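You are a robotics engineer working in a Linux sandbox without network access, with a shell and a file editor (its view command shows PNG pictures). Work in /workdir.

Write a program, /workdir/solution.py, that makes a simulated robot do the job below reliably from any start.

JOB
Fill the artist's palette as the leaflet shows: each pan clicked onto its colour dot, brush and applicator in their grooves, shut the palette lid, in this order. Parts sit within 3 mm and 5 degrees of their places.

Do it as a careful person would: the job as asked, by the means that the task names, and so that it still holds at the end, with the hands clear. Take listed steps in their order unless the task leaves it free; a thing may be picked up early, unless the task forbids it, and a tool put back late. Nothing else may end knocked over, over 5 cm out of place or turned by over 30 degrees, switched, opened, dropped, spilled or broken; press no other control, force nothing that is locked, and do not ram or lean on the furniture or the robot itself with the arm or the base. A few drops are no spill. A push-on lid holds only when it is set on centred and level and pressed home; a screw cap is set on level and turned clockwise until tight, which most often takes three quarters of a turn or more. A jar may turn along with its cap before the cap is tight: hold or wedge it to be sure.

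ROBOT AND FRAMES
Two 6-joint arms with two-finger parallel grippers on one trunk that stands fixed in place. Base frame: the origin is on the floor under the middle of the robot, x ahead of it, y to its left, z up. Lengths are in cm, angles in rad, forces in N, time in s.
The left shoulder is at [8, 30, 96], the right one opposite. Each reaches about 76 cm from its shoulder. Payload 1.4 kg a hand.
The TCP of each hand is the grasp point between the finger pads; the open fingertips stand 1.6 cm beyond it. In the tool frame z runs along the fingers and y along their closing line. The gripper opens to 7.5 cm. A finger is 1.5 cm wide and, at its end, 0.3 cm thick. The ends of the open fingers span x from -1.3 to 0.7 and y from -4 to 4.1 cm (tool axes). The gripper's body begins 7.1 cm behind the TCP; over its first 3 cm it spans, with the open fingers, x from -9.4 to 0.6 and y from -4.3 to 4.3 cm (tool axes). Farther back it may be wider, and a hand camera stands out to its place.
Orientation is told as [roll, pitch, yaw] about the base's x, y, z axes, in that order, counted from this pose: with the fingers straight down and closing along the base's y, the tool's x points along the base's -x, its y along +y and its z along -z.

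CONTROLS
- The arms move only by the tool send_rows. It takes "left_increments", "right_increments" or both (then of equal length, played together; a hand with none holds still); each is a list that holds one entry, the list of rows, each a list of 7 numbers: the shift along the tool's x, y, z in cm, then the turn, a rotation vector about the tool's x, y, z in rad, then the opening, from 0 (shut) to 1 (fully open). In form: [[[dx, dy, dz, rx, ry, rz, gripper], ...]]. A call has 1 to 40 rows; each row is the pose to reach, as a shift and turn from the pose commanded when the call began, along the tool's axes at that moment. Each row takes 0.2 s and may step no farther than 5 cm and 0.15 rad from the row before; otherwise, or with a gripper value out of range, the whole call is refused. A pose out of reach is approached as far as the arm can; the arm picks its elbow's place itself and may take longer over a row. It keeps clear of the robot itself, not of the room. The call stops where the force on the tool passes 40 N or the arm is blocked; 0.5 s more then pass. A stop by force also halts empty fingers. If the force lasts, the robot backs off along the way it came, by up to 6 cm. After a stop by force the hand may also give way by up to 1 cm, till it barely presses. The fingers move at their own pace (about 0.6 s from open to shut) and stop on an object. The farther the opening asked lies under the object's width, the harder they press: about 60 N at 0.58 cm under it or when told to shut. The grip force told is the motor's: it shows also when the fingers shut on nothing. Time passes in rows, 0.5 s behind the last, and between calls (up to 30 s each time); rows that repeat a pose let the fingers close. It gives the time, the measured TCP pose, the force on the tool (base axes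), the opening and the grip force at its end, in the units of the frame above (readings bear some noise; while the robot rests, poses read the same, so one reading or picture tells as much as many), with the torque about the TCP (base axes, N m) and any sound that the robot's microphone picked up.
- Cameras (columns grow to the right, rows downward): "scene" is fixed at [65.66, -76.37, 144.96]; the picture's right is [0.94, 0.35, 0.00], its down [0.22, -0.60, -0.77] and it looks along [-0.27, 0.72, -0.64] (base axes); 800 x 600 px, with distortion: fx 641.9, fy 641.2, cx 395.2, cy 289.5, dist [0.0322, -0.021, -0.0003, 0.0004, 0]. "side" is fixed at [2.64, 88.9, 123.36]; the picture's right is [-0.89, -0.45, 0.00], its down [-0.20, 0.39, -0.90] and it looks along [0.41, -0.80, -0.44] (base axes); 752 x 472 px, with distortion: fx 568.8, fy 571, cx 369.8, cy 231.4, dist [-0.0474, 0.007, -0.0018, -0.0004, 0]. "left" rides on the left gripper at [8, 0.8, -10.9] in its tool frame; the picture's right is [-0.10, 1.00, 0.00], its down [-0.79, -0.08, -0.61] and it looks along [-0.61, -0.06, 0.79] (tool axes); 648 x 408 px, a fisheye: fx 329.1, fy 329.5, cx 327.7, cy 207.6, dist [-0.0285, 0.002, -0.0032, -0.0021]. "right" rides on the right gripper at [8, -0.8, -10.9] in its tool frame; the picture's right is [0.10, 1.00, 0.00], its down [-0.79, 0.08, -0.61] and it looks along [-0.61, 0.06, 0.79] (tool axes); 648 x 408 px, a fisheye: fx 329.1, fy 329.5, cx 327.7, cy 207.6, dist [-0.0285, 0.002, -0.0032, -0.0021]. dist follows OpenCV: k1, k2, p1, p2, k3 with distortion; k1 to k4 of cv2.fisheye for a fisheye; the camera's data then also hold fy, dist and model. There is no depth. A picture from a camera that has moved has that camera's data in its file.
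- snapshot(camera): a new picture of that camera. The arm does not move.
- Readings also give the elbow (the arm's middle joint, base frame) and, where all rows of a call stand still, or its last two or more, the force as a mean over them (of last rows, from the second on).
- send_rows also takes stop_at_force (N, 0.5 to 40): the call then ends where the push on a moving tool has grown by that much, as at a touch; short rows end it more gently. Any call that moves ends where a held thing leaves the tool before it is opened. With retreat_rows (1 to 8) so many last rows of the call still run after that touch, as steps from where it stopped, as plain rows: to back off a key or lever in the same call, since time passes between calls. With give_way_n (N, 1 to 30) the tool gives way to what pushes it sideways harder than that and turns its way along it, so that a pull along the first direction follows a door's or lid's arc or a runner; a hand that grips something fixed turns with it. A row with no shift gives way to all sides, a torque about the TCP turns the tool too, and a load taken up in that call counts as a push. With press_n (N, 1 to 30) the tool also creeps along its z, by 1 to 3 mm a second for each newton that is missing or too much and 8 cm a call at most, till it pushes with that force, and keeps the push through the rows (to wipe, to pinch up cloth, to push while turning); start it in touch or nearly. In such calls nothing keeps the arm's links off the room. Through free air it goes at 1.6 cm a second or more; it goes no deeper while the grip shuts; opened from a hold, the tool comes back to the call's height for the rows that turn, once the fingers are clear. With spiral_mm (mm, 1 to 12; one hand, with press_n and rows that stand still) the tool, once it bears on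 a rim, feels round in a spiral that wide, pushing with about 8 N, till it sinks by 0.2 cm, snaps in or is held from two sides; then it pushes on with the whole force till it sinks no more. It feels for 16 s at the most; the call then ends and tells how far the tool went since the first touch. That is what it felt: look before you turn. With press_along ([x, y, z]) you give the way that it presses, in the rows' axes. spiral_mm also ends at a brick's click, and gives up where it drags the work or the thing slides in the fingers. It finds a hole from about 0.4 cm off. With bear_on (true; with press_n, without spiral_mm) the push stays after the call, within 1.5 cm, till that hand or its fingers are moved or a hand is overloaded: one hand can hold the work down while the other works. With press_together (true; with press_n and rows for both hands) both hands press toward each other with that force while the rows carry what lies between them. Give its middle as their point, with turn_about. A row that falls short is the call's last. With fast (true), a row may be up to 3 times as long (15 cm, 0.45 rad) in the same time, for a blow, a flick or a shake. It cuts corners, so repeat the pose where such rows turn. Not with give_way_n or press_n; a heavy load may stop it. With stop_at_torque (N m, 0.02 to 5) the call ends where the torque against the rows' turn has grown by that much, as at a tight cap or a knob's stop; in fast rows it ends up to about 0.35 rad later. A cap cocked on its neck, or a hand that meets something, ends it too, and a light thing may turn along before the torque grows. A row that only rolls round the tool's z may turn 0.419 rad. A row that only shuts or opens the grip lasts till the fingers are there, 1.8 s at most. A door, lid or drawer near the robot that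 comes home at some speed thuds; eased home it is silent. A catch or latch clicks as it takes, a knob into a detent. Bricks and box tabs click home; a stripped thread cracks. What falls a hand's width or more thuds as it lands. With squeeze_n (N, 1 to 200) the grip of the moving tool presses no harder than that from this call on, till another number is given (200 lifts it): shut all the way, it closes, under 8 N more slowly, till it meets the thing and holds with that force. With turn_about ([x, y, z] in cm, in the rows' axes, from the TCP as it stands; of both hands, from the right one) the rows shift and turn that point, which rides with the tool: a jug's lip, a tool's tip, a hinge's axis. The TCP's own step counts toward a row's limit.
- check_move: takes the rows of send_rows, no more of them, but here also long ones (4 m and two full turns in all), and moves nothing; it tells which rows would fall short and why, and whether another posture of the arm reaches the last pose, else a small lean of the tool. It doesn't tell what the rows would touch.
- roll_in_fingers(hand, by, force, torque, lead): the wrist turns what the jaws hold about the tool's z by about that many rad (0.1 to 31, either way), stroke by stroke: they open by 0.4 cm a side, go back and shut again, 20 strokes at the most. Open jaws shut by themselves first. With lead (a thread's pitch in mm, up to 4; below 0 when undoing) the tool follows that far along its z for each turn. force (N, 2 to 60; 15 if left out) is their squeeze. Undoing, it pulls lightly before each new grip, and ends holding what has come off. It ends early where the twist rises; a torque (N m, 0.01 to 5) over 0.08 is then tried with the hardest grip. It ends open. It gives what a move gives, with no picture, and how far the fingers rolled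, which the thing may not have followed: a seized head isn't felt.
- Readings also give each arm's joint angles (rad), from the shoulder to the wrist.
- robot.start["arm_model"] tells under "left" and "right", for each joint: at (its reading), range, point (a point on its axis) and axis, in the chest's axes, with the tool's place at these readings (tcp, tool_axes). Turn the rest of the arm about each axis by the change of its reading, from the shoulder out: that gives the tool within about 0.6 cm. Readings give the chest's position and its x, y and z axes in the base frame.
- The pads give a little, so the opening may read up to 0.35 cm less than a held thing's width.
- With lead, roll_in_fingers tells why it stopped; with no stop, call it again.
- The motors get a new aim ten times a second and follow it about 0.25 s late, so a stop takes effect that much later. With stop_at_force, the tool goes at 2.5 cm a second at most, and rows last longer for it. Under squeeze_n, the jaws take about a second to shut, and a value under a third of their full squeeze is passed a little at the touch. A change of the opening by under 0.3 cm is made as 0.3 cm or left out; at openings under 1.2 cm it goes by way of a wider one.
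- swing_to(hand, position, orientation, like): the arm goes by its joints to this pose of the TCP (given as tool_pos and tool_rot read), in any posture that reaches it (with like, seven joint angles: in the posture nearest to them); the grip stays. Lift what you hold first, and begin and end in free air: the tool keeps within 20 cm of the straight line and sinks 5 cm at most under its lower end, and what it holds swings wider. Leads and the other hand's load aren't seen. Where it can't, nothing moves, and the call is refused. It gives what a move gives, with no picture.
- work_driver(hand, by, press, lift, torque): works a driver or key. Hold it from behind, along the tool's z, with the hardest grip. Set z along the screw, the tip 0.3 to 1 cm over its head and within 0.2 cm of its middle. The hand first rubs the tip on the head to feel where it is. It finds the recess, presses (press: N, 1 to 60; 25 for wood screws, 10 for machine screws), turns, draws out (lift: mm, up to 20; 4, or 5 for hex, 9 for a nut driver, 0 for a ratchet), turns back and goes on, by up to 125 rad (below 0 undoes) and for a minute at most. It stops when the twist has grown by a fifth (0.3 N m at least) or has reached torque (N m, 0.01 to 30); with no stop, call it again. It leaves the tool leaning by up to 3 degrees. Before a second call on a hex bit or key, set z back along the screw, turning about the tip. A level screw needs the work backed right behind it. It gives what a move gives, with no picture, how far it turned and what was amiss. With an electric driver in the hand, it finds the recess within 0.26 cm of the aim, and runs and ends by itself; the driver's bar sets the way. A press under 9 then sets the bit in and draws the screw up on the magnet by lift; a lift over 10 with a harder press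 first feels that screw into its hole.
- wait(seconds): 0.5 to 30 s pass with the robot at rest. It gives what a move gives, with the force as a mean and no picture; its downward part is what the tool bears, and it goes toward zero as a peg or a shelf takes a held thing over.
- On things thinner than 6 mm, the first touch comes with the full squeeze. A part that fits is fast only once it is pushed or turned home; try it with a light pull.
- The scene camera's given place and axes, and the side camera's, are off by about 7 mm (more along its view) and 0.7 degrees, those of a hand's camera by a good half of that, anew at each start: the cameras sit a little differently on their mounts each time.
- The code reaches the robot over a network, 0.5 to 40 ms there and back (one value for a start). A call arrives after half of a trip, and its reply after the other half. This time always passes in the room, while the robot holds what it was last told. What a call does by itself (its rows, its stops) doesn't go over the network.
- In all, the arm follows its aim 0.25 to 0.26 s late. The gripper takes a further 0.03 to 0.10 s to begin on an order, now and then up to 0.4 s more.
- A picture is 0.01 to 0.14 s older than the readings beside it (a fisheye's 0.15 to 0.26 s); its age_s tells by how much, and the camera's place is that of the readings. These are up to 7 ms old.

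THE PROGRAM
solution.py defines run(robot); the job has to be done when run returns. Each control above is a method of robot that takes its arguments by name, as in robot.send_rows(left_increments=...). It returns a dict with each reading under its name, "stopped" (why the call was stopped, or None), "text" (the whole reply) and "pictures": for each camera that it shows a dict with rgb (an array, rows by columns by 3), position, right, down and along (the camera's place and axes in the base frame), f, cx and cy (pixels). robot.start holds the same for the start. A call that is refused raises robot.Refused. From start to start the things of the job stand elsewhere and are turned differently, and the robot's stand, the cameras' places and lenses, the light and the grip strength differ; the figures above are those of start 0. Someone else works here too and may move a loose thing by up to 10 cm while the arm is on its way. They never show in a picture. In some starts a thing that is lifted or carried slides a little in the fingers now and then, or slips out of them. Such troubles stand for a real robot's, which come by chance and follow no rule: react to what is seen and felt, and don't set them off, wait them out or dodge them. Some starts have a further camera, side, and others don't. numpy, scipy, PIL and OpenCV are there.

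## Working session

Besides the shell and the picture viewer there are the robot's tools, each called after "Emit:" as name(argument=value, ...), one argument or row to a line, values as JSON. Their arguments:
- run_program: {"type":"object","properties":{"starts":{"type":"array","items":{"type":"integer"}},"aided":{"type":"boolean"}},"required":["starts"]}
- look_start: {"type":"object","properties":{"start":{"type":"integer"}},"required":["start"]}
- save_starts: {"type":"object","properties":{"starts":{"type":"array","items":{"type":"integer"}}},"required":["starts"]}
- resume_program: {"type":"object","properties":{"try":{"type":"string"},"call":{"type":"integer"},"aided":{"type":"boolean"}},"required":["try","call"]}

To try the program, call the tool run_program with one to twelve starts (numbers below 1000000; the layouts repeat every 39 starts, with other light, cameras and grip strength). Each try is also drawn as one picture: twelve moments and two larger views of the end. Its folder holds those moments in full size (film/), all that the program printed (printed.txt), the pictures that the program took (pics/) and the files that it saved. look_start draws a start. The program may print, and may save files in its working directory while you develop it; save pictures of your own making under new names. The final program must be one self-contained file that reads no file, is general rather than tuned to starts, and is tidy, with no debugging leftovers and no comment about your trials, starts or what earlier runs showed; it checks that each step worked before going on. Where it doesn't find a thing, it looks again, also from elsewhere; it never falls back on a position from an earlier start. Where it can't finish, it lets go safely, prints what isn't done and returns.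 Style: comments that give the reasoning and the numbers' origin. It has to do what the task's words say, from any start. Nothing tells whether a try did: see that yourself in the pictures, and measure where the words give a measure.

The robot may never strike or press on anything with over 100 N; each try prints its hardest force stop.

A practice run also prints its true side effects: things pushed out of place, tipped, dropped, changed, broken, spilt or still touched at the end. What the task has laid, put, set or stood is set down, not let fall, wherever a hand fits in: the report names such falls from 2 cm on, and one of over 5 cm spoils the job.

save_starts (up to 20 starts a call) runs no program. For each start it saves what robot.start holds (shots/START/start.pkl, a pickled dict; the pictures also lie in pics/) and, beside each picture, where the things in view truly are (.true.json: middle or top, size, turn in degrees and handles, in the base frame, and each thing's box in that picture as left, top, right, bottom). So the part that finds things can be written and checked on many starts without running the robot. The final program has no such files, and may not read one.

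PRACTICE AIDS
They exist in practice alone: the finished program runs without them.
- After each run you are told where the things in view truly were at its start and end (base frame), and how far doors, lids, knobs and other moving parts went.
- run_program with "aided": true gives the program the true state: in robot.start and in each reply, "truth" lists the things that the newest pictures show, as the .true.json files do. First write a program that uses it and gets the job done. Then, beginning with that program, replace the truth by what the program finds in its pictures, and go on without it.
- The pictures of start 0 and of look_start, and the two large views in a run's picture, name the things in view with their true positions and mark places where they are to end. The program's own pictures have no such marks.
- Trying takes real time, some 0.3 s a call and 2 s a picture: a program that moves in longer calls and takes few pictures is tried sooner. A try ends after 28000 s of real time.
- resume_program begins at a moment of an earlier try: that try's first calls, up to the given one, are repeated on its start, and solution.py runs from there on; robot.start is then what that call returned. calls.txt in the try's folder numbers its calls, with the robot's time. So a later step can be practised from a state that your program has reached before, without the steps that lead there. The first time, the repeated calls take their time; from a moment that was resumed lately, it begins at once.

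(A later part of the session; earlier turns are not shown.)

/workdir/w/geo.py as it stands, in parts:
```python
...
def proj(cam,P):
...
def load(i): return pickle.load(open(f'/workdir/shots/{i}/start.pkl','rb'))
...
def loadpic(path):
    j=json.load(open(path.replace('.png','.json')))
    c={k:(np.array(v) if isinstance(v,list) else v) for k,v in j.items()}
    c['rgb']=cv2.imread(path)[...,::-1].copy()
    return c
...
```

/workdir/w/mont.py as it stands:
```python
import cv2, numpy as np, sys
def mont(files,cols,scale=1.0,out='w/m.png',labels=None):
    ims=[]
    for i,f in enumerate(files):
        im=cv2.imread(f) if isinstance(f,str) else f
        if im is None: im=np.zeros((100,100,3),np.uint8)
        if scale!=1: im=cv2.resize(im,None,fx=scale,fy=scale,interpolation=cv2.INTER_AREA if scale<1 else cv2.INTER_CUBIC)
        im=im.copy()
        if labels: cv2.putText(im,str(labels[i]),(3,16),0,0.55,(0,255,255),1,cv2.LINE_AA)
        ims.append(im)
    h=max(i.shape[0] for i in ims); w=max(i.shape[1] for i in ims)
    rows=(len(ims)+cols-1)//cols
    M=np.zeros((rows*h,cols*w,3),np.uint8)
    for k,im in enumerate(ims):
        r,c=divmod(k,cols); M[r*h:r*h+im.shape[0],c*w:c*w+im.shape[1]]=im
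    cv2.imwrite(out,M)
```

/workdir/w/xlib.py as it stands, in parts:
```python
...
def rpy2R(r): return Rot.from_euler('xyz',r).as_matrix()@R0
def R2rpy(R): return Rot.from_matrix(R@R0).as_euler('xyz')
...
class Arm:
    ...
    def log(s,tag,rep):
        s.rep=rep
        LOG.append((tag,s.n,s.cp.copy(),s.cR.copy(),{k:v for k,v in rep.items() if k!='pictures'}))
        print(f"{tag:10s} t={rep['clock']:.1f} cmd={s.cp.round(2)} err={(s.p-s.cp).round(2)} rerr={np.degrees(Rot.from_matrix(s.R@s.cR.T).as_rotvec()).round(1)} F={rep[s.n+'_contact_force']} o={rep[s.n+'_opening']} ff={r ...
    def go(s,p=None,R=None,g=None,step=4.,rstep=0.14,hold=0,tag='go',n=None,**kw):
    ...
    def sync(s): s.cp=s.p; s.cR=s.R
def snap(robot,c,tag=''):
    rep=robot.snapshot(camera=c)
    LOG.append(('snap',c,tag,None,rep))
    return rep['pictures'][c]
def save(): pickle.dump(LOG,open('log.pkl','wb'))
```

View /workdir/w/m0.png

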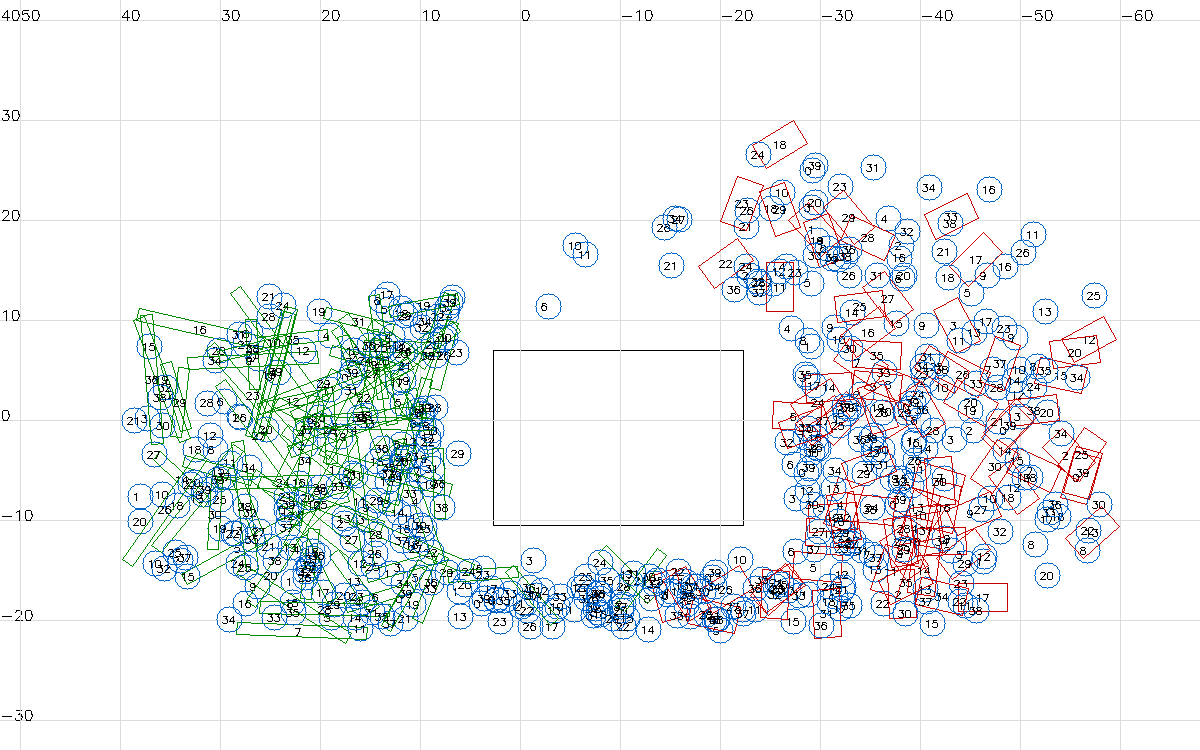

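```bash
cd /workdir; cat > w/lidm.py <<'E'
import sys; sys.path.insert(0,'w')
from geo import *; from mont import *
O=pickle.load(open('w/palpos.pkl','rb'))
def org(i): return np.r_[np.round((O[i][0]-[3.25,4.75])/5)*5+[3.25,4.75],75.37]
def draw(c,lines,k=3,box=None):
    im=cv2.resize(c['rgb'][...,::-1],None,fx=k,fy=k,interpolation=cv2.INTER_CUBIC)
    allp=[]
    for L in lines:
        L=np.array(L,float); P=np.concatenate([np.linspace(a,b,8) for a,b in zip(L[:-1],L[1:])]); u=(proj(c,P)+.5)*k-.5; allp.append(u)
        cv2.polylines(im,[(u*16).astype(np.int32)],False,(0,0,255),1,cv2.LINE_AA,4)
    u=np.concatenate(allp); a=np.maximum(u.min(0)-40,0).astype(int); b=(u.max(0)+40).astype(int)
    return im[a[1]:b[1],a[0]:b[0]]
if __name__=='__main__':
    ims=[]
    for i,n in ((0,'scene'),(0,'side'),(33,'scene'),(31,'scene'),(20,'scene'),(30,'scene')):
        o=org(i); a=np.radians(115); u=np.array([-np.cos(a),0,np.sin(a)]); w=np.array([np.sin(a),0,np.cos(a)]); h=o+[7.3,0,0.1]
        w=np.array([np.sin(a),0,np.cos(a)])
        L=[[h+u*s+w*t+[0,y,0] for s,y in ((.25,2.7),(17.85,2.7),(17.85,-22.3),(.25,-22.3),(.25,2.7))] for t in (0,1.0)]
        L.append([o+[x,y,0] for x,y in ((7.05,2.7),(-10.55,2.7),(-10.55,-22.3),(7.05,-22.3),(7.05,2.7))])
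        ims.append(draw(O[i][1][n],L))
    mont(ims,3,1,'w/m0.png')
E
python3 w/lidm.py
```

```text
(no output)
```

View /workdir/w/m0.png

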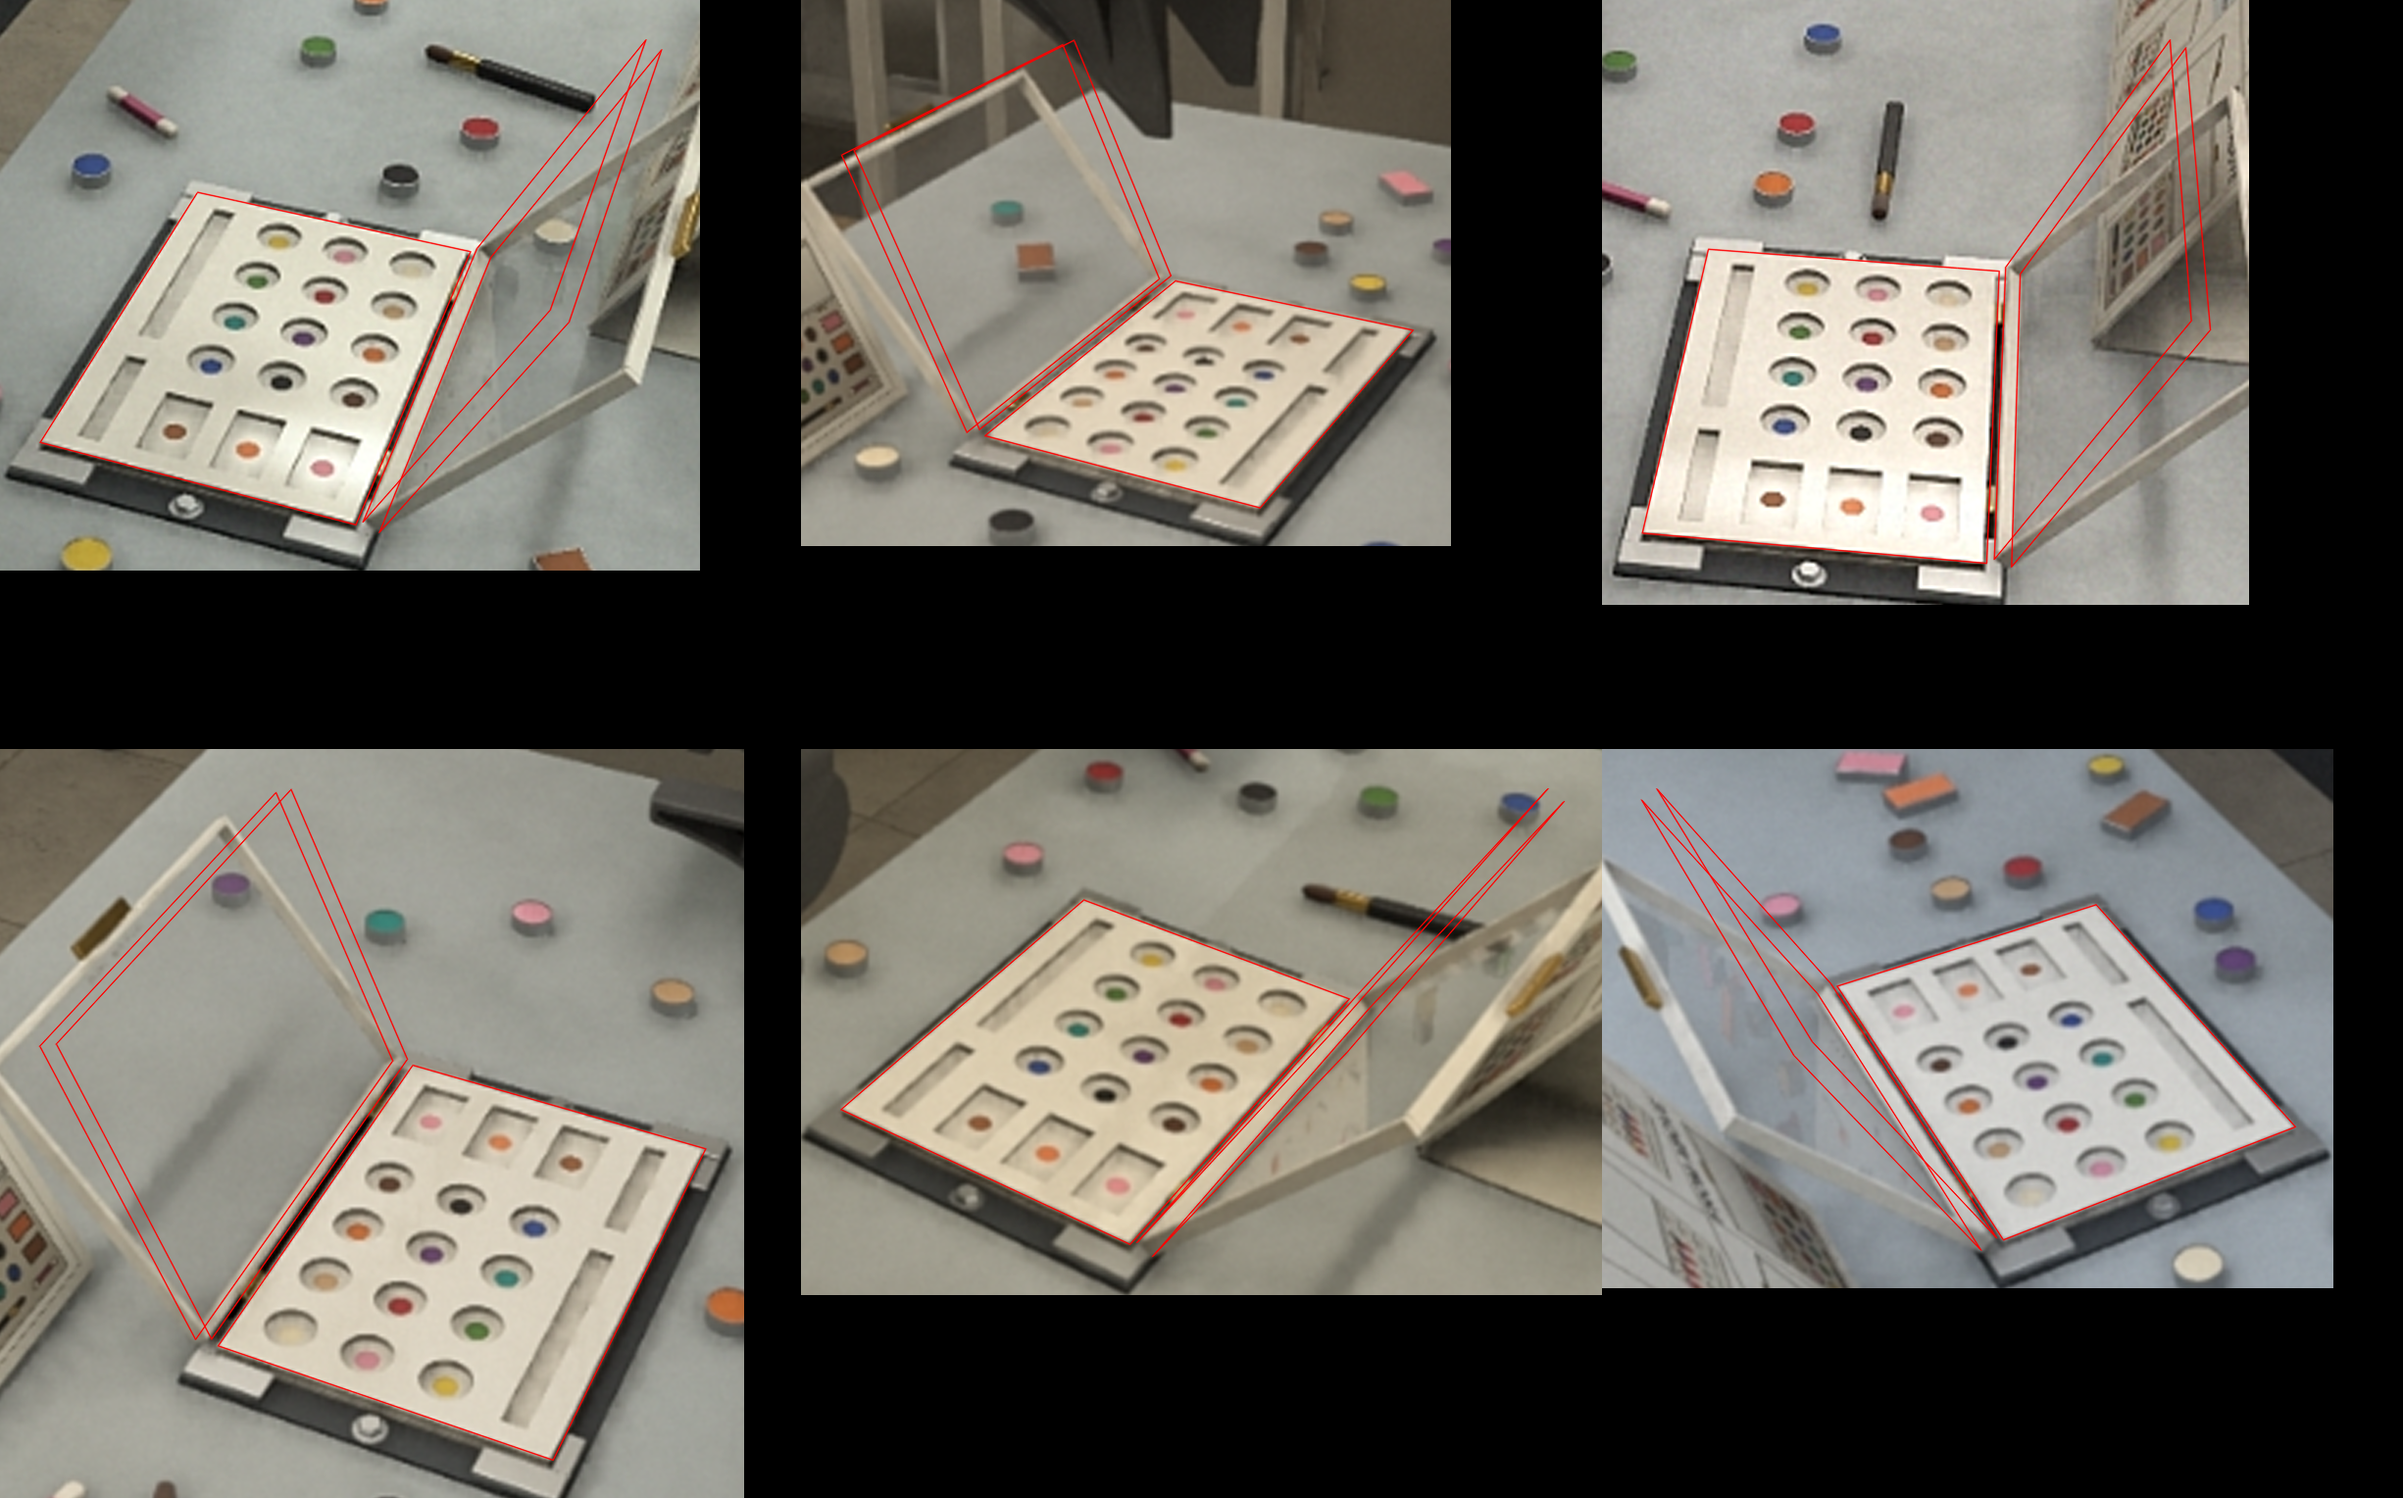

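```bash
cd /workdir; cat > w/lid2.py <<'E'
from lidm import *
def tri(obs):
    f=least_squares(lambda X:np.concatenate([proj(O[i][1][n],X+org(i))-u for i,n,u in obs]),[20,0,10]); return f.x.round(2),np.abs(f.fun).max().round(1)
# leaflet corners (pixels read off the pictures)
print('bottom right',tri([(0,'scene',(539.5,275)),(0,'side',(283,245.5))]))
print('top right',tri([(0,'side',(204,96)),(1,'scene',(150,142)),(6,'scene',(204,122))]))
print('bottom left',tri([(0,'side',(88,381)),(1,'scene',(116,467)),(6,'scene',(97,505))]))
ims=[]
for i,n in ((0,'scene'),(0,'side'),(33,'scene'),(31,'scene'),(20,'scene'),(30,'scene')):
    o=org(i); a=np.radians(130); u=np.array([-np.cos(a),0,np.sin(a)]); w=np.array([np.sin(a),0,np.cos(a)]); h=o+[7.3,0,0.0]
    L=[[h+u*s+w*t+[0,y,0] for s,y in ((.25,2.7),(17.85,2.7),(17.85,-22.3),(.25,-22.3),(.25,2.7))] for t in (0,1.0)]
    ims.append(draw(O[i][1][n],L,2))
mont(ims,3,1,'w/m0.png')
E
python3 w/lid2.py
```

```text
bottom right (array([15.29, -1.23, -0.91]), np.float64(0.2))
top right (array([28.38,  0.75, 26.37]), np.float64(6.8))
bottom left (array([13.41, 42.25,  2.54]), np.float64(14.3))
```

View /workdir/w/m0.png

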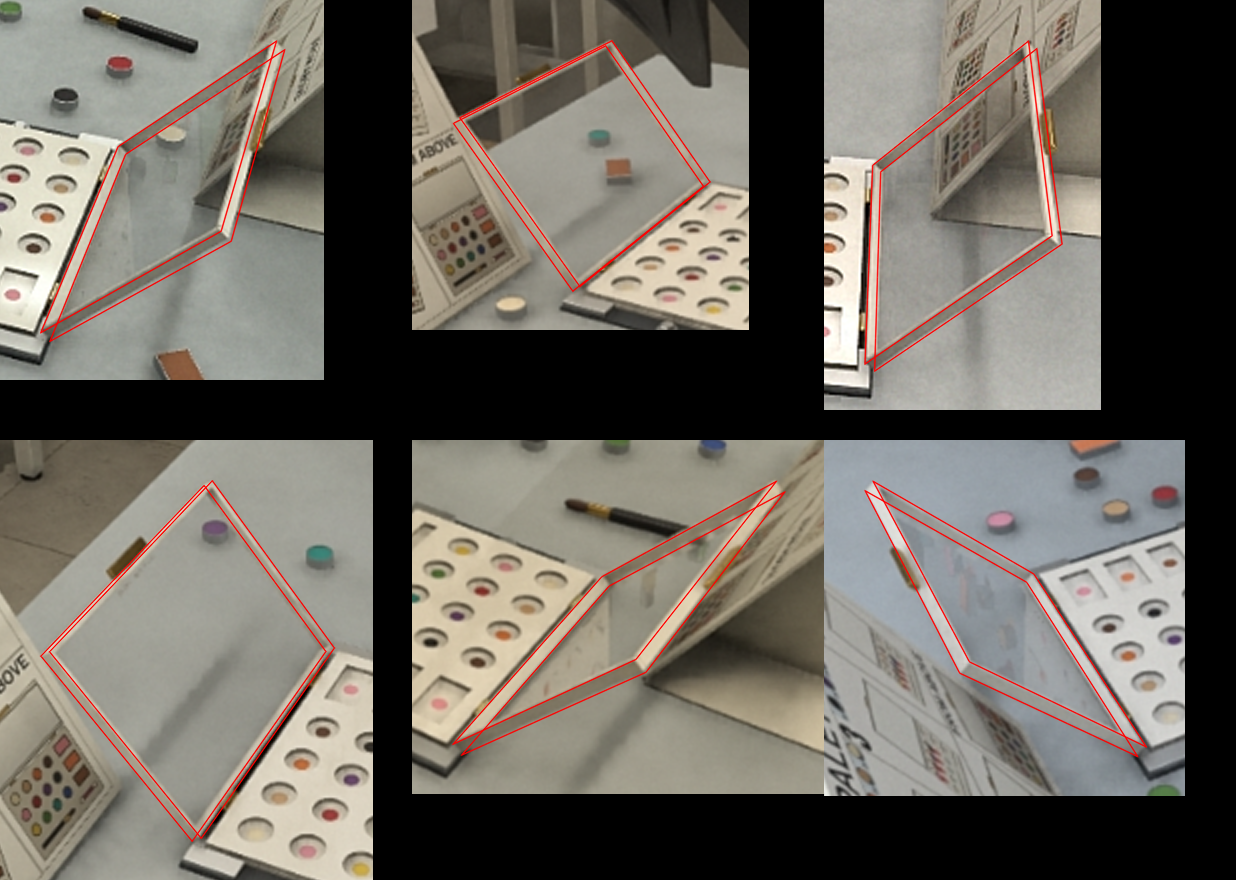

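```bash
cd /workdir; cat > w/lid3.py <<'E'
from lidm import *
ims=[]
for i,n in ((0,'side'),(1,'scene'),(6,'scene'),(7,'scene'),(12,'scene'),(16,'scene'),(31,'scene'),(5,'scene'),(3,'scene'),(22,'scene'),(10,'scene'),(36,'scene')):
    o=org(i); b=np.array([15.1,-1.2,-1.3]); t=np.array([np.sin(np.radians(25)),0,np.cos(np.radians(25))])*31; w=np.array([0,42,0])
    L=[[o+b,o+b+t,o+b+t+w,o+b+w,o+b]]
    L.append([o+[x,y,-1.37] for x,y in ((36,42.5),(-24,42.5),(-24,-65),(36,-65),(36,42.5))])
    c=O[i][1][n]; im=c['rgb'][...,::-1].copy()
    for l in L:
        l=np.array(l); P=np.concatenate([np.linspace(a,b,18) for a,b in zip(l[:-1],l[1:])]); u=proj(c,P)
        cv2.polylines(im,[(u*16).astype(np.int32)],False,(0,0,255),1,cv2.LINE_AA,4)
    ims.append(im)
mont(ims,4,.6,'w/m0.png')
E
python3 w/lid3.py
```

```text
(no output)
```

View /workdir/w/m0.png

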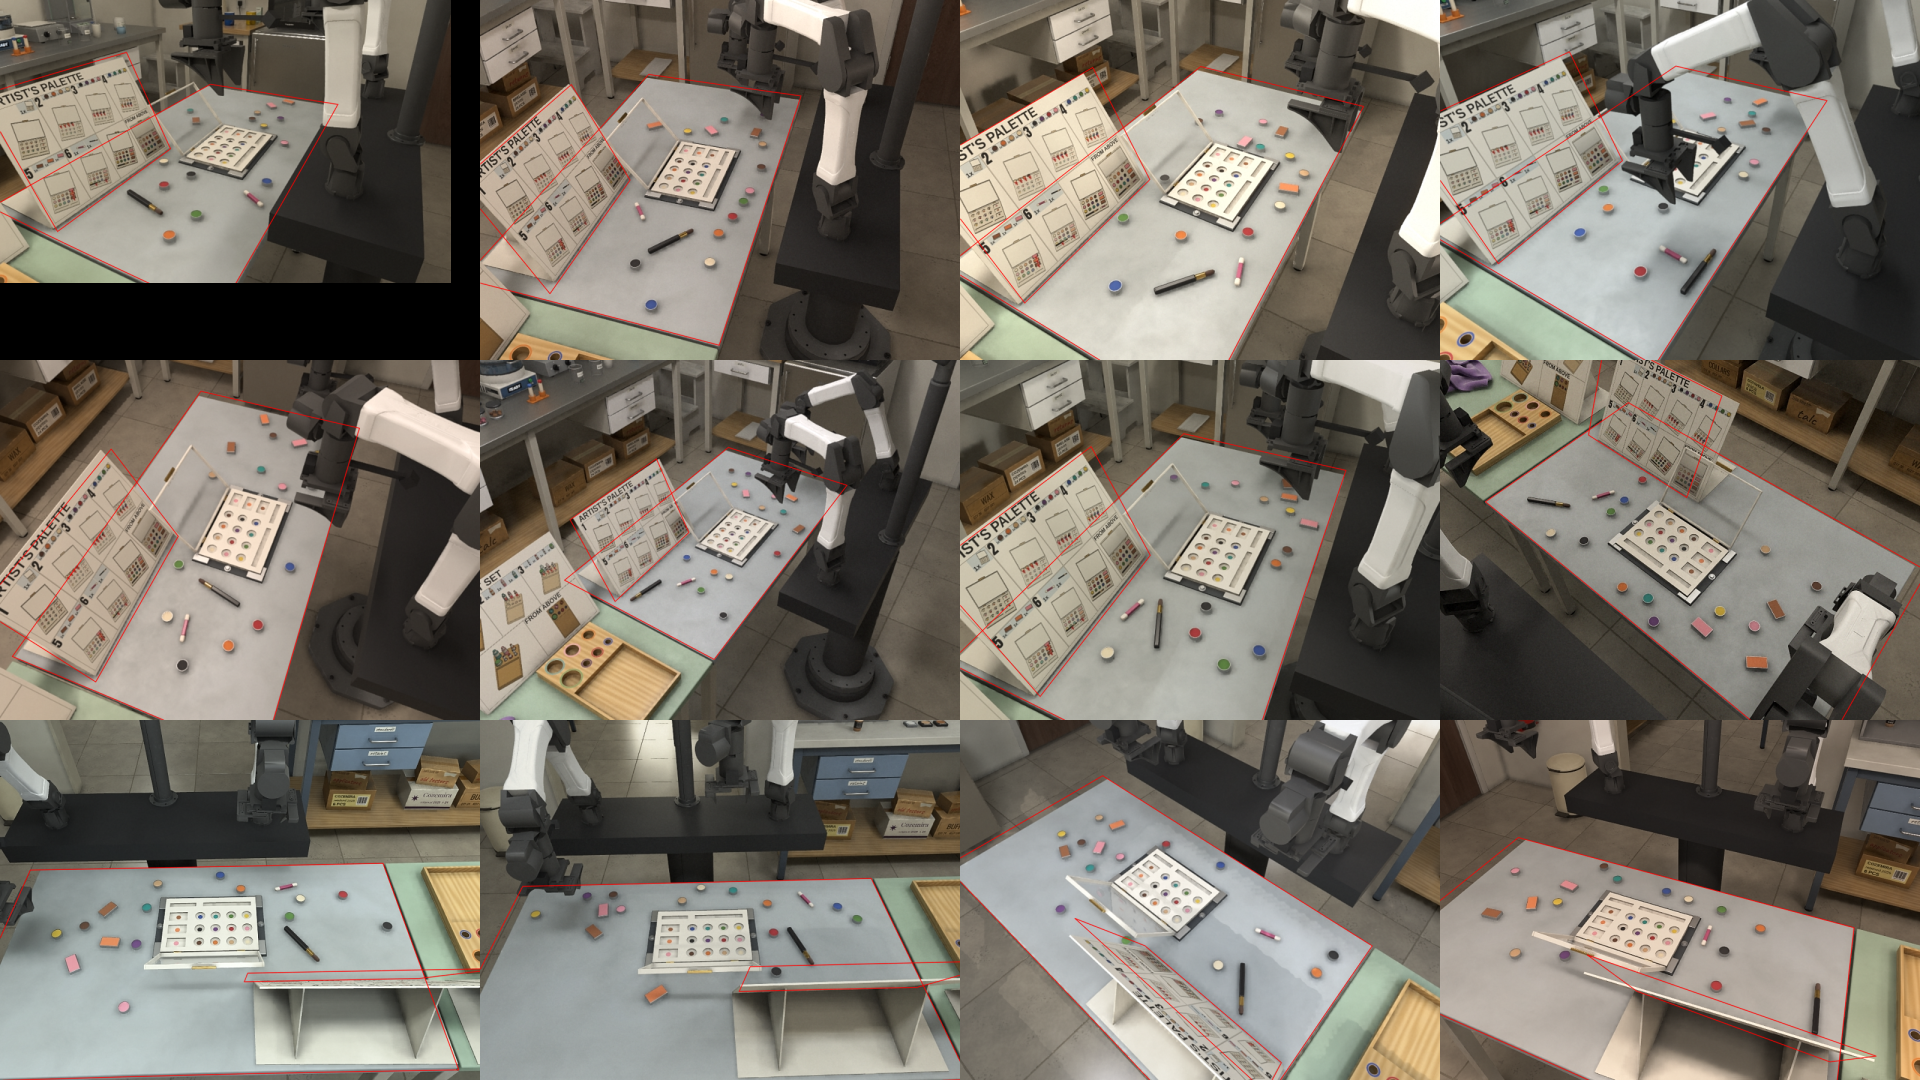

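```bash
cd /workdir; cat > w/fk0.py <<'E'
import sys; sys.path.insert(0,'w')
from geo import *
from xlib import rpy2R
def fk(m,q):
    R=np.eye(3); p=np.zeros(3)
    for a,pt,d in zip(m['axis'],m['point'],np.array(q)-m['at']):
        Q=Rot.from_rotvec(np.array(a)*d).as_matrix(); p=p+R@(pt-Q@pt); R=R@Q
    return R@m['tcp']+p+[0,0,96], R@np.array(m['tool_axes']).T
s=load(0); m=s['arm_model']['left']
L=pickle.load(open('runs/003_start0/log.pkl','rb'))
for l in L[:30]:
    if l[0]=='snap':
        c=list(l[4]['pictures'].values())[0]
        if l[1]=='left':
            R=rpy2R(r['left_tool_rot']); print('  cam in tool',(R.T@(c['position']-r['left_tool_pos'])).round(2),(R.T@c['along']).round(3),(R.T@c['right']).round(3), list(l[4])[:6])
        continue
    r=l[4]; p,R=fk(m,r['left_joint angles']); print((p-r['left_tool_pos']).round(2),Rot.from_matrix(R@rpy2R(r['left_tool_rot']).T).as_rotvec().round(4))
for i in (0,1,2,3):
  for a in('left','right'):
    m=load(i)['arm_model'][a]; P=np.array(m['point']); A=np.array(m['axis']); T=np.array(m['tool_axes'])
    # wrist centre
    t=np.linalg.lstsq(np.c_[A[5],-A[6]],P[6]-P[5],rcond=None)[0]; W=P[5]+A[5]*t[0]
    e=P[3]-P[1]; f=P[4]-P[3]; g=W-P[4]
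    ang=lambda v:np.arctan2(v[:2]@np.array([A[1][1],-A[1][0]]),v[2])
    q=m['at']
    print(i,a,np.linalg.norm(e).round(2),np.linalg.norm(f).round(2),np.linalg.norm(g).round(2),(T@(W-m['tcp'])).round(2),(g@A[1]).round(2),np.round([ang(e)-q[1],ang(f)-q[1]-q[3],ang(g)-q[1]-q[3]-q[4]],3), T@A[6])
E
python3 w/fk0.py
```

```text
[ 0.01 -0.02 -0.03] [ 0.0001  0.0001 -0.001 ]
  cam in tool [  8.     0.82 -10.98] [-0.609 -0.06   0.791] [-0.097  0.995  0.001] ['stopped', 'text', 'taken', 'pictures']
[-0.    0.01 -0.05] [-0.0005  0.0002 -0.001 ]
  cam in tool [  8.01   0.84 -10.96] [-0.61 -0.06  0.79] [-0.096  0.995  0.001] ['stopped', 'text', 'taken', 'pictures']
[-0.    0.01 -0.  ] [-0.0008 -0.0006  0.001 ]
  cam in tool [  8.02   0.83 -10.98] [-0.61  -0.061  0.79 ] [-0.097  0.995  0.001] ['stopped', 'text', 'taken', 'pictures']
[0.05 0.01 0.  ] [-0.0001 -0.0021  0.002 ]
  cam in tool [  8.05   0.8  -10.95] [-0.61  -0.058  0.79 ] [-0.096  0.995 -0.001] ['stopped', 'text', 'taken', 'pictures']
[ 0.02  0.05 -0.01] [0.0012 0.0009 0.002 ]
  cam in tool [  8.     0.81 -10.98] [-0.609 -0.059  0.791] [-0.096  0.995 -0.   ] ['stopped', 'text', 'taken', 'pictures']
[0.01 0.02 0.03] [0.001  0.0003 0.001 ]
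[-0.02 -0.02 -0.01] [-0.0001  0.0012 -0.0018]
  cam in tool [  7.98   0.83 -10.98] [-0.61  -0.06   0.791] [-0.098  0.995  0.   ] ['stopped', 'text', 'taken', 'pictures']
[-0.    0.01 -0.  ] [-0.0004 -0.0003 -0.    ]
  cam in tool [  8.02   0.76 -11.  ] [-0.61  -0.059  0.79 ] [-0.097  0.995 -0.001] ['stopped', 'text', 'taken', 'pictures']
[-0.   -0.01 -0.04] [ 0.0004  0.0004 -0.001 ]
  cam in tool [  8.04   0.77 -10.96] [-0.609 -0.059  0.791] [-0.097  0.995 -0.   ] ['stopped', 'text', 'taken', 'pictures']
[ 0.01 -0.    0.01] [-0.0006  0.0004  0.001 ]
[ 0.02 -0.01  0.01] [-0.001 -0.002 -0.   ]
0 left 26.4 25.22 7.4 [ -4.4   -0.   -16.63] -0.0 [-0.   -0.24  0.  ] [ 4.86500000e-05 -3.60100000e-05 -1.00006434e+00]
0 right 26.4 25.22 7.4 [-4.400e+00  1.000e-02 -1.663e+01] -0.0 [-0.   -0.24 -0.  ] [7.0020000e-05 5.2500000e-06 9.9995818e-01]
1 left 26.4 25.23 7.4 [ -4.4    0.   -16.63] 0.01 [-0.   -0.24 -0.  ] [-8.41900000e-05  6.20000000e-07 -1.00002605e+00]
1 right 26.4 25.22 7.4 [ -4.4   -0.   -16.63] 0.0 [-0.    -0.24  -6.283] [2.2200000e-06 5.4000000e-07 1.0000145e+00]
2 left 26.4 25.22 7.4 [ -4.4   -0.   -16.63] -0.0 [-0.   -0.24 -0.  ] [-3.1390000e-05  6.2770000e-05 -1.0000445e+00]
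2 right 26.4 25.22 7.4 [ -4.4   -0.   -16.63] -0.0 [-0.   -0.24  0.  ] [-1.8380000e-05  3.2300000e-06  9.9991811e-01]
3 left 26.4 25.22 7.4 [ -4.4   -0.   -16.63] 0.0 [ 0.   -0.24 -0.  ] [ 6.50000000e-06  2.60000000e-07 -1.00002504e+00]
3 right 26.4 25.22 7.4 [ -4.39  -0.   -16.63] -0.01 [ 0.    -0.24  -6.283] [ 1.9500000e-06 -1.5000000e-07  1.0000153e+00]
```

```bash
cd /workdir; cat > w/x2.py <<'E'
def both(robot,L,Rr,pl,Rl,pr,Rr_):
    if pl is not None: L.go(pl,Rl)
    if pr is not None: Rr.go(pr,Rr_)
def run(robot):
    L=Arm(robot,'left'); Rr=Arm(robot,'right')
    # left hand as the model, right camera looks at it from the side
    L.go([32,12,92],rpy2R([0,0,0]))
    def lookfrom(c,t,up=(0,0,1)):
        a=np.array(t,float)-c; a/=np.linalg.norm(a); return a
    rep=robot.swing_to(hand='right',position=[30,-6,100],orientation=list(R2rpy(Rot.from_euler('z',1.5).as_matrix()@rpy2R([0,-0.95,0])))); Rr.rep=rep; Rr.sync(); print(rep['text'])
    snap(robot,'right'); snap(robot,'left'); snap(robot,'side'); snap(robot,'scene')
    L.go([32,12,100],rpy2R([0,0,0])); snap(robot,'right')
    L.go([32,14,98],rpy2R([0,0,-1.57]),g=0.4); snap(robot,'right'); snap(robot,'left')
    L.go([32,14,98],rpy2R([0,0,-1.57]),g=0.0,hold=3); snap(robot,'right'); snap(robot,'left')
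    L.go([32,14,98],rpy2R([0,0,-1.57]),g=1.0,hold=3); snap(robot,'right'); snap(robot,'left')
    L.go([32,14,98],rpy2R([0,0,0]),g=1.0,hold=3); snap(robot,'right')
    L.go([32,18,98],rpy2R([0,0,1.3]),g=0.4,hold=3); snap(robot,'right'); snap(robot,'left')
    save()
E
cat w/xlib.py w/x2.py > solution.py
```

```text
(no output)
```

Emit:
run_program(
  starts=[0],
)

```text
start 0: the program ran to its end; ended at 18 s after 22 calls; force stops 0; side effects: none; picture: runs/004_start0/film.png
truly, at the start (base frame, cm): palette brush middle [47.9, 39.2, 74.6], turned 166.0 degrees; shadow applicator middle [25.7, 26.2, 74.5], turned -30.0 degrees; cream eye shadow pan middle [54.8, 21.8, 74.5], turned 30.0 degrees; beige eye shadow pan middle [44.7, -24.5, 74.5], turned -179.0 degrees; orange eye shadow pan middle [36.1, 46.2, 74.5], turned -142.0 degrees; brown eye shadow pan middle [44.2, -18.0, 74.5], turned -25.0 degrees; pink eye shadow pan middle [27.8, -4.7, 74.5], turned -124.0 degrees; red eye shadow pan middle [47.8, 31.6, 74.5], turned -156.0 degrees; purple eye shadow pan middle [35.1, -23.2, 74.5], turned 54.0 degrees; black eye shadow pan middle [44.2, 24.3, 74.5], turned 49.0 degrees; yellow eye shadow pan middle [38.2, -14.1, 74.5], turned -132.0 degrees; green eye shadow pan middle [34.6, 37.9, 74.5], turned -54.0 degrees; teal eye shadow pan middle [68.5, -14.7, 74.5], turned -40.0 degrees; blue eye shadow pan middle [25.2, 18.4, 74.5], turned 97.0 degrees; pink blusher pan middle [42.5, -34.2, 74.5], turned 136.0 degrees; orange blusher pan middle [37.7, -41.5, 74.5], turned -16.0 degrees
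truly, at the end (base frame, cm): palette brush middle [47.9, 39.2, 74.6], turned 166.0 degrees; shadow applicator middle [25.7, 26.2, 74.5], turned -30.0 degrees; cream eye shadow pan middle [54.8, 21.8, 74.5], turned 30.0 degrees; beige eye shadow pan middle [44.7, -24.5, 74.5], turned -179.0 degrees; orange eye shadow pan middle [36.1, 46.2, 74.5], turned -142.0 degrees; brown eye shadow pan middle [44.2, -18.0, 74.5], turned -25.0 degrees; pink eye shadow pan middle [27.8, -4.7, 74.5], turned -124.0 degrees; red eye shadow pan middle [47.8, 31.6, 74.5], turned -156.0 degrees; purple eye shadow pan middle [35.1, -23.2, 74.5], turned 54.0 degrees; black eye shadow pan middle [44.2, 24.3, 74.5], turned 49.0 degrees; yellow eye shadow pan middle [38.2, -14.1, 74.5], turned -132.0 degrees; green eye shadow pan middle [34.6, 37.9, 74.5], turned -54.0 degrees; teal eye shadow pan middle [68.5, -14.7, 74.5], turned -40.0 degrees; blue eye shadow pan middle [25.2, 18.4, 74.5], turned 97.0 degrees; pink blusher pan middle [42.5, -34.2, 74.5], turned 136.0 degrees; orange blusher pan middle [37.7, -41.5, 74.5], turned -16.0 degrees
go         t=1.8 cmd=[32. 12. 92.] err=[-0.28  0.18  0.09] rerr=[-0.   0.4  0.1] F=[-1.5, 1.0, 0.1] o=7.5 ff=0.0 stop=None pics=[]
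clock: 3.3
left_tool_pos: [31.71, 12.18, 92.1]
left_tool_rot: [0.0, 0.007, 0.002]
left_contact_force: [-0.9, 1.9, -0.3]
left_torque: [-0.06, 0.04, -0.03]
left_opening: 7.5
left_finger_force: 0.0
left_joint angles: [0.532, 0.325, 0.0, 1.682, 1.14, 1.567, 0.534]
left_elbow: [15.0, 24.7, 121.01]
right_tool_pos: [30.21, -6.04, 99.96]
right_tool_rot: [0.007, -0.948, 1.48]
right_contact_force: [2.5, 0.3, 1.8]
right_torque: [-0.09, 0.05, -0.05]
right_opening: 7.5
right_finger_force: 0.0
right_joint angles: [0.51, -0.185, 0.0, 2.11, 0.559, 0.829, -0.712]
right_elbow: [3.51, -31.4, 121.92]
chest position: [-0.03, 0.01, 95.99]
chest axes: [[1.0, 0.0, 0.0], [0.0, 1.0, 0.0], [0.0, 0.0, 1.0]]
go         t=4.3 cmd=[ 32.  12. 100.] err=[-0.21  0.04 -0.31] rerr=[ 0.1  0.7 -0. ] F=[-0.2, 0.7, -1.7] o=7.5 ff=0.0 stop=None pics=[]
go         t=7.3 cmd=[32. 14. 98.] err=[ 0.03 -0.01 -0.11] rerr=[0.2 0.3 0.7] F=[2.0, -0.3, 1.6] o=3.04 ff=0.0 stop=None pics=[]
go         t=8.9 cmd=[32. 14. 98.] err=[ 0.04 -0.04 -0.04] rerr=[-0.   0.2  0.5] F=[0.0, -0.8, 0.6] o=0.0 ff=43.5 stop=None pics=[]
go         t=10.9 cmd=[32. 14. 98.] err=[ 0.05 -0.02 -0.04] rerr=[-0.   0.2  0.1] F=[-0.3, -0.5, -0.2] o=7.47 ff=0.1 stop=None pics=[]
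go         t=14.5 cmd=[32. 14. 98.] err=[ 0.15 -0.11 -0.08] rerr=[ 0.2  0.3 -0.5] F=[2.7, -1.5, 0.3] o=7.47 ff=0.0 stop=None pics=[]
go         t=17.7 cmd=[32. 18. 98.] err=[ 0.21 -0.16 -0.1 ] rerr=[ 0.1  0.1 -0.7] F=[1.2, -1.0, 0.6] o=2.99 ff=0.1 stop=None pics=[]
```

```bash
cd /workdir; ls runs/004_start0/pics/*png | tr '\n' ' '; python3 -c "
import sys,glob; sys.path.insert(0,'w')
from mont import *
f=[x for x in sorted(glob.glob('runs/004_start0/pics/*_right.png')) if '000' not in x]
mont([cv2.resize(cv2.imread(x)[::-1,::-1],None,fx=1,fy=1) for x in f],3,1,'w/m0.png',[x[-13:] for x in f])
"
```

```text
runs/004_start0/pics/000_left.png runs/004_start0/pics/000_right.png runs/004_start0/pics/000_scene.png runs/004_start0/pics/000_side.png runs/004_start0/pics/003_right.png runs/004_start0/pics/004_left.png runs/004_start0/pics/005_side.png runs/004_start0/pics/006_scene.png runs/004_start0/pics/008_right.png runs/004_start0/pics/010_right.png runs/004_start0/pics/011_left.png runs/004_start0/pics/014_right.png runs/004_start0/pics/015_left.png runs/004_start0/pics/017_right.png runs/004_start0/pics/018_left.png runs/004_start0/pics/021_right.png runs/004_start0/pics/023_right.png runs/004_start0/pics/024_left.png 
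```

View /workdir/w/m0.png

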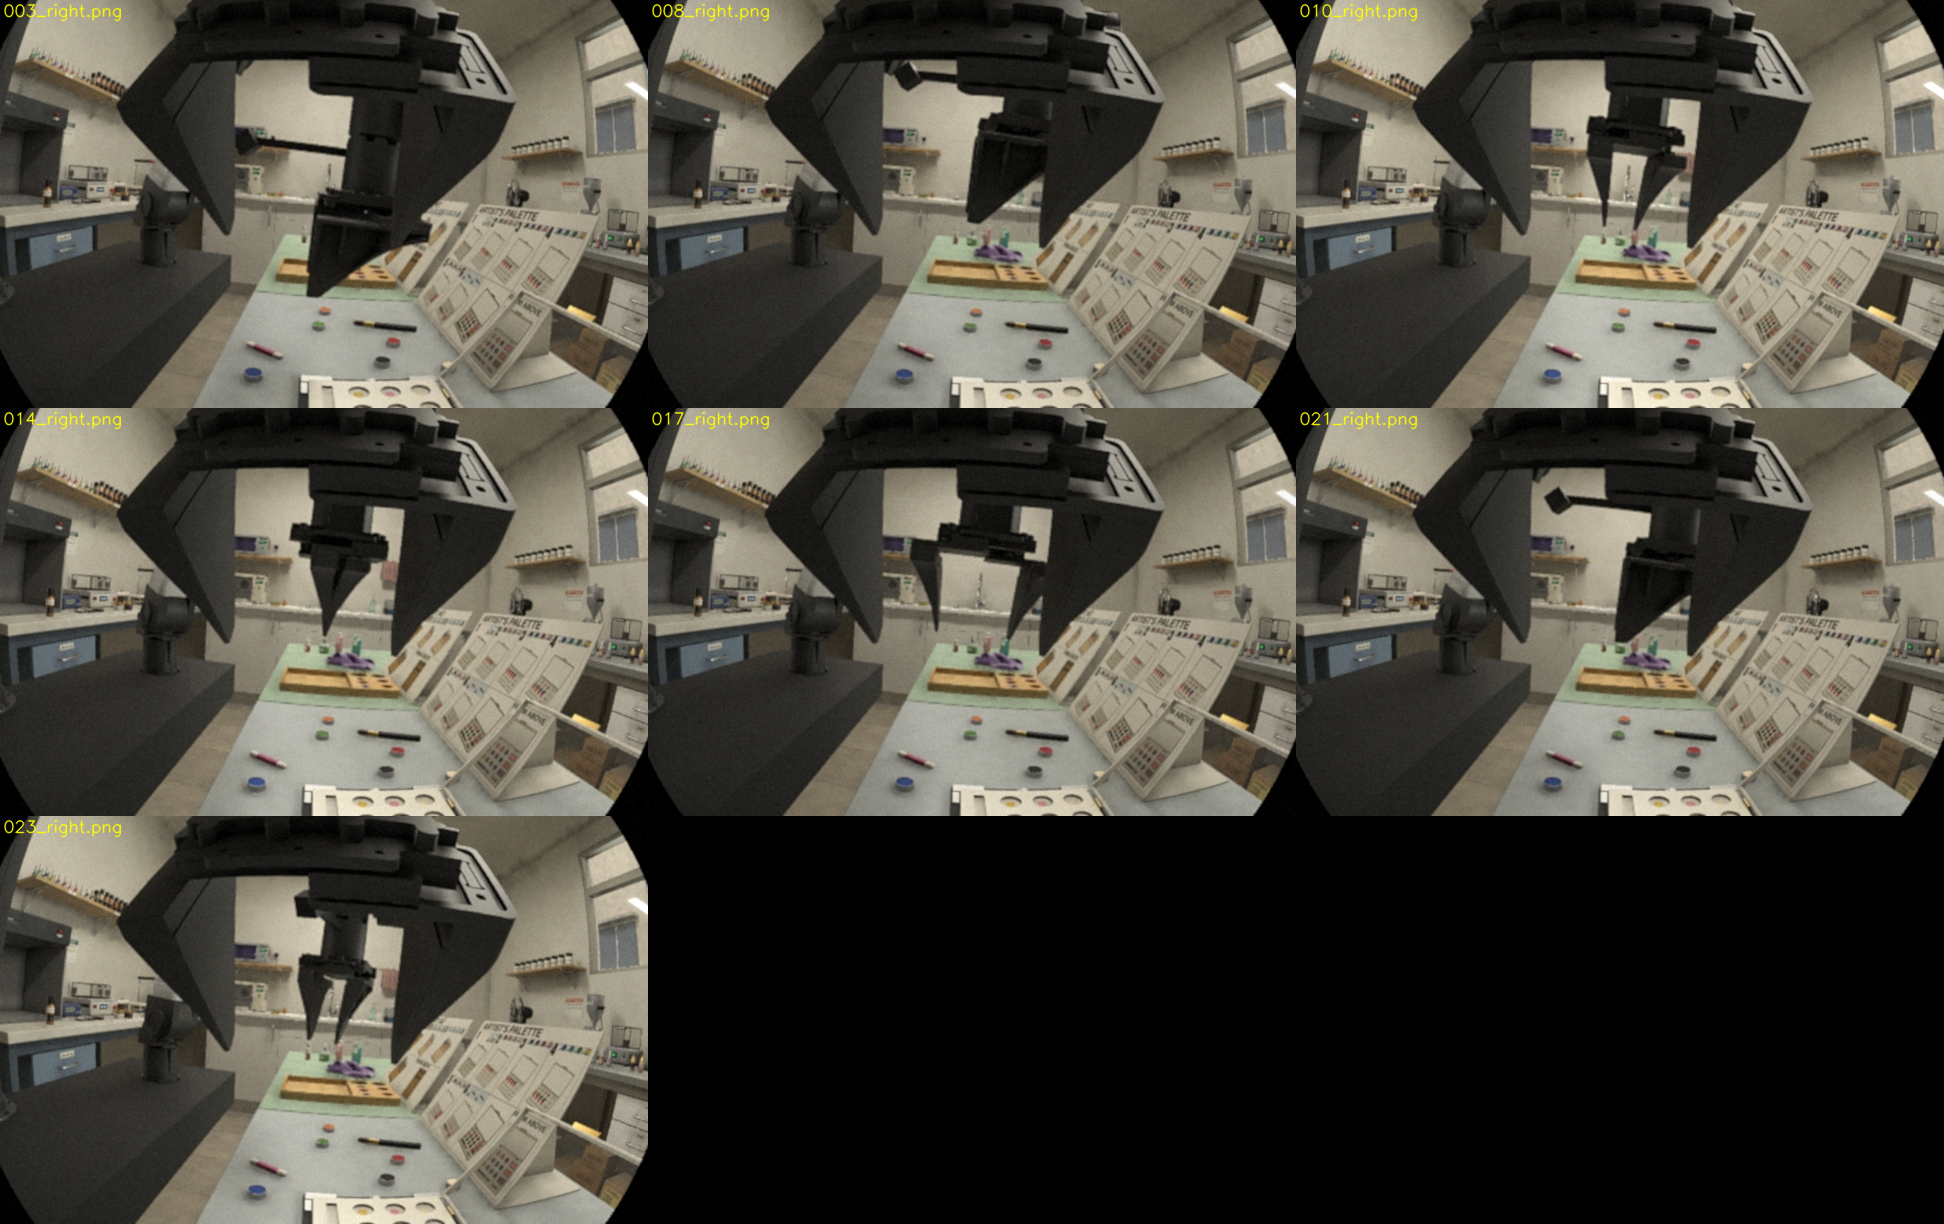

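```bash
cd /workdir; cat > w/gr.py <<'E'
import sys; sys.path.insert(0,'w')
from geo import *; from mont import *; from xlib import rpy2R
d='runs/004_start0/pics/'
def plane(c,p,R,ax,off,s=22):
    a=np.arange(-14*s,14*s)/s; z=np.arange(-24*s,5*s)/s
    Z,A=np.meshgrid(z,a,indexing='ij'); P=np.zeros(Z.shape+(3,)); P[...,2]=Z; P[...,ax]=A; P[...,1-ax]=off
    uv=proj(c,P@R.T+p).astype(np.float32); im=cv2.remap(c['rgb'][...,::-1].copy(),uv[...,0],uv[...,1],cv2.INTER_CUBIC)
    im=(255*(im/255.)**0.6).astype(np.uint8)
    for k in range(-14,14,2): cv2.line(im,((k+14)*s,0),((k+14)*s,29*s),(0,160,0),1) if k%4==0 else 0; cv2.putText(im,str(k),((k+14)*s,12),0,.4,(0,0,255))
    for k in range(-24,5,2): cv2.line(im,(0,(k+24)*s),(28*s,(k+24)*s),(0,160,0),1) if k%4==0 else 0; cv2.putText(im,str(k),(0,(k+24)*s),0,.4,(0,0,255))
    return im
ims=[plane(loadpic(d+'003_right.png'),np.array([31.71,12.18,92.1]),rpy2R([0,0,0]),0,-3.75),
plane(loadpic(d+'003_right.png'),np.array([31.71,12.18,92.1]),rpy2R([0,0,0]),0,0),
plane(loadpic(d+'010_right.png'),np.array([32,14,97.9]),rpy2R([0,0,-1.57]),1,-2),
plane(loadpic(d+'017_right.png'),np.array([32,14,97.9]),rpy2R([0,0,-1.57]),1,-2),
plane(loadpic('runs/003_start0/pics/014_side.png'),np.array([36,6.9,80.16]),rpy2R([0,0,0]),0,0),
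plane(loadpic('runs/003_start0/pics/023_side.png'),np.array([42,7.2,84]),rpy2R([0,0,-1.57]),1,-4),
]
mont(ims,3,1,'w/m0.png')
E
python3 w/gr.py
```

```text
(no output)
```

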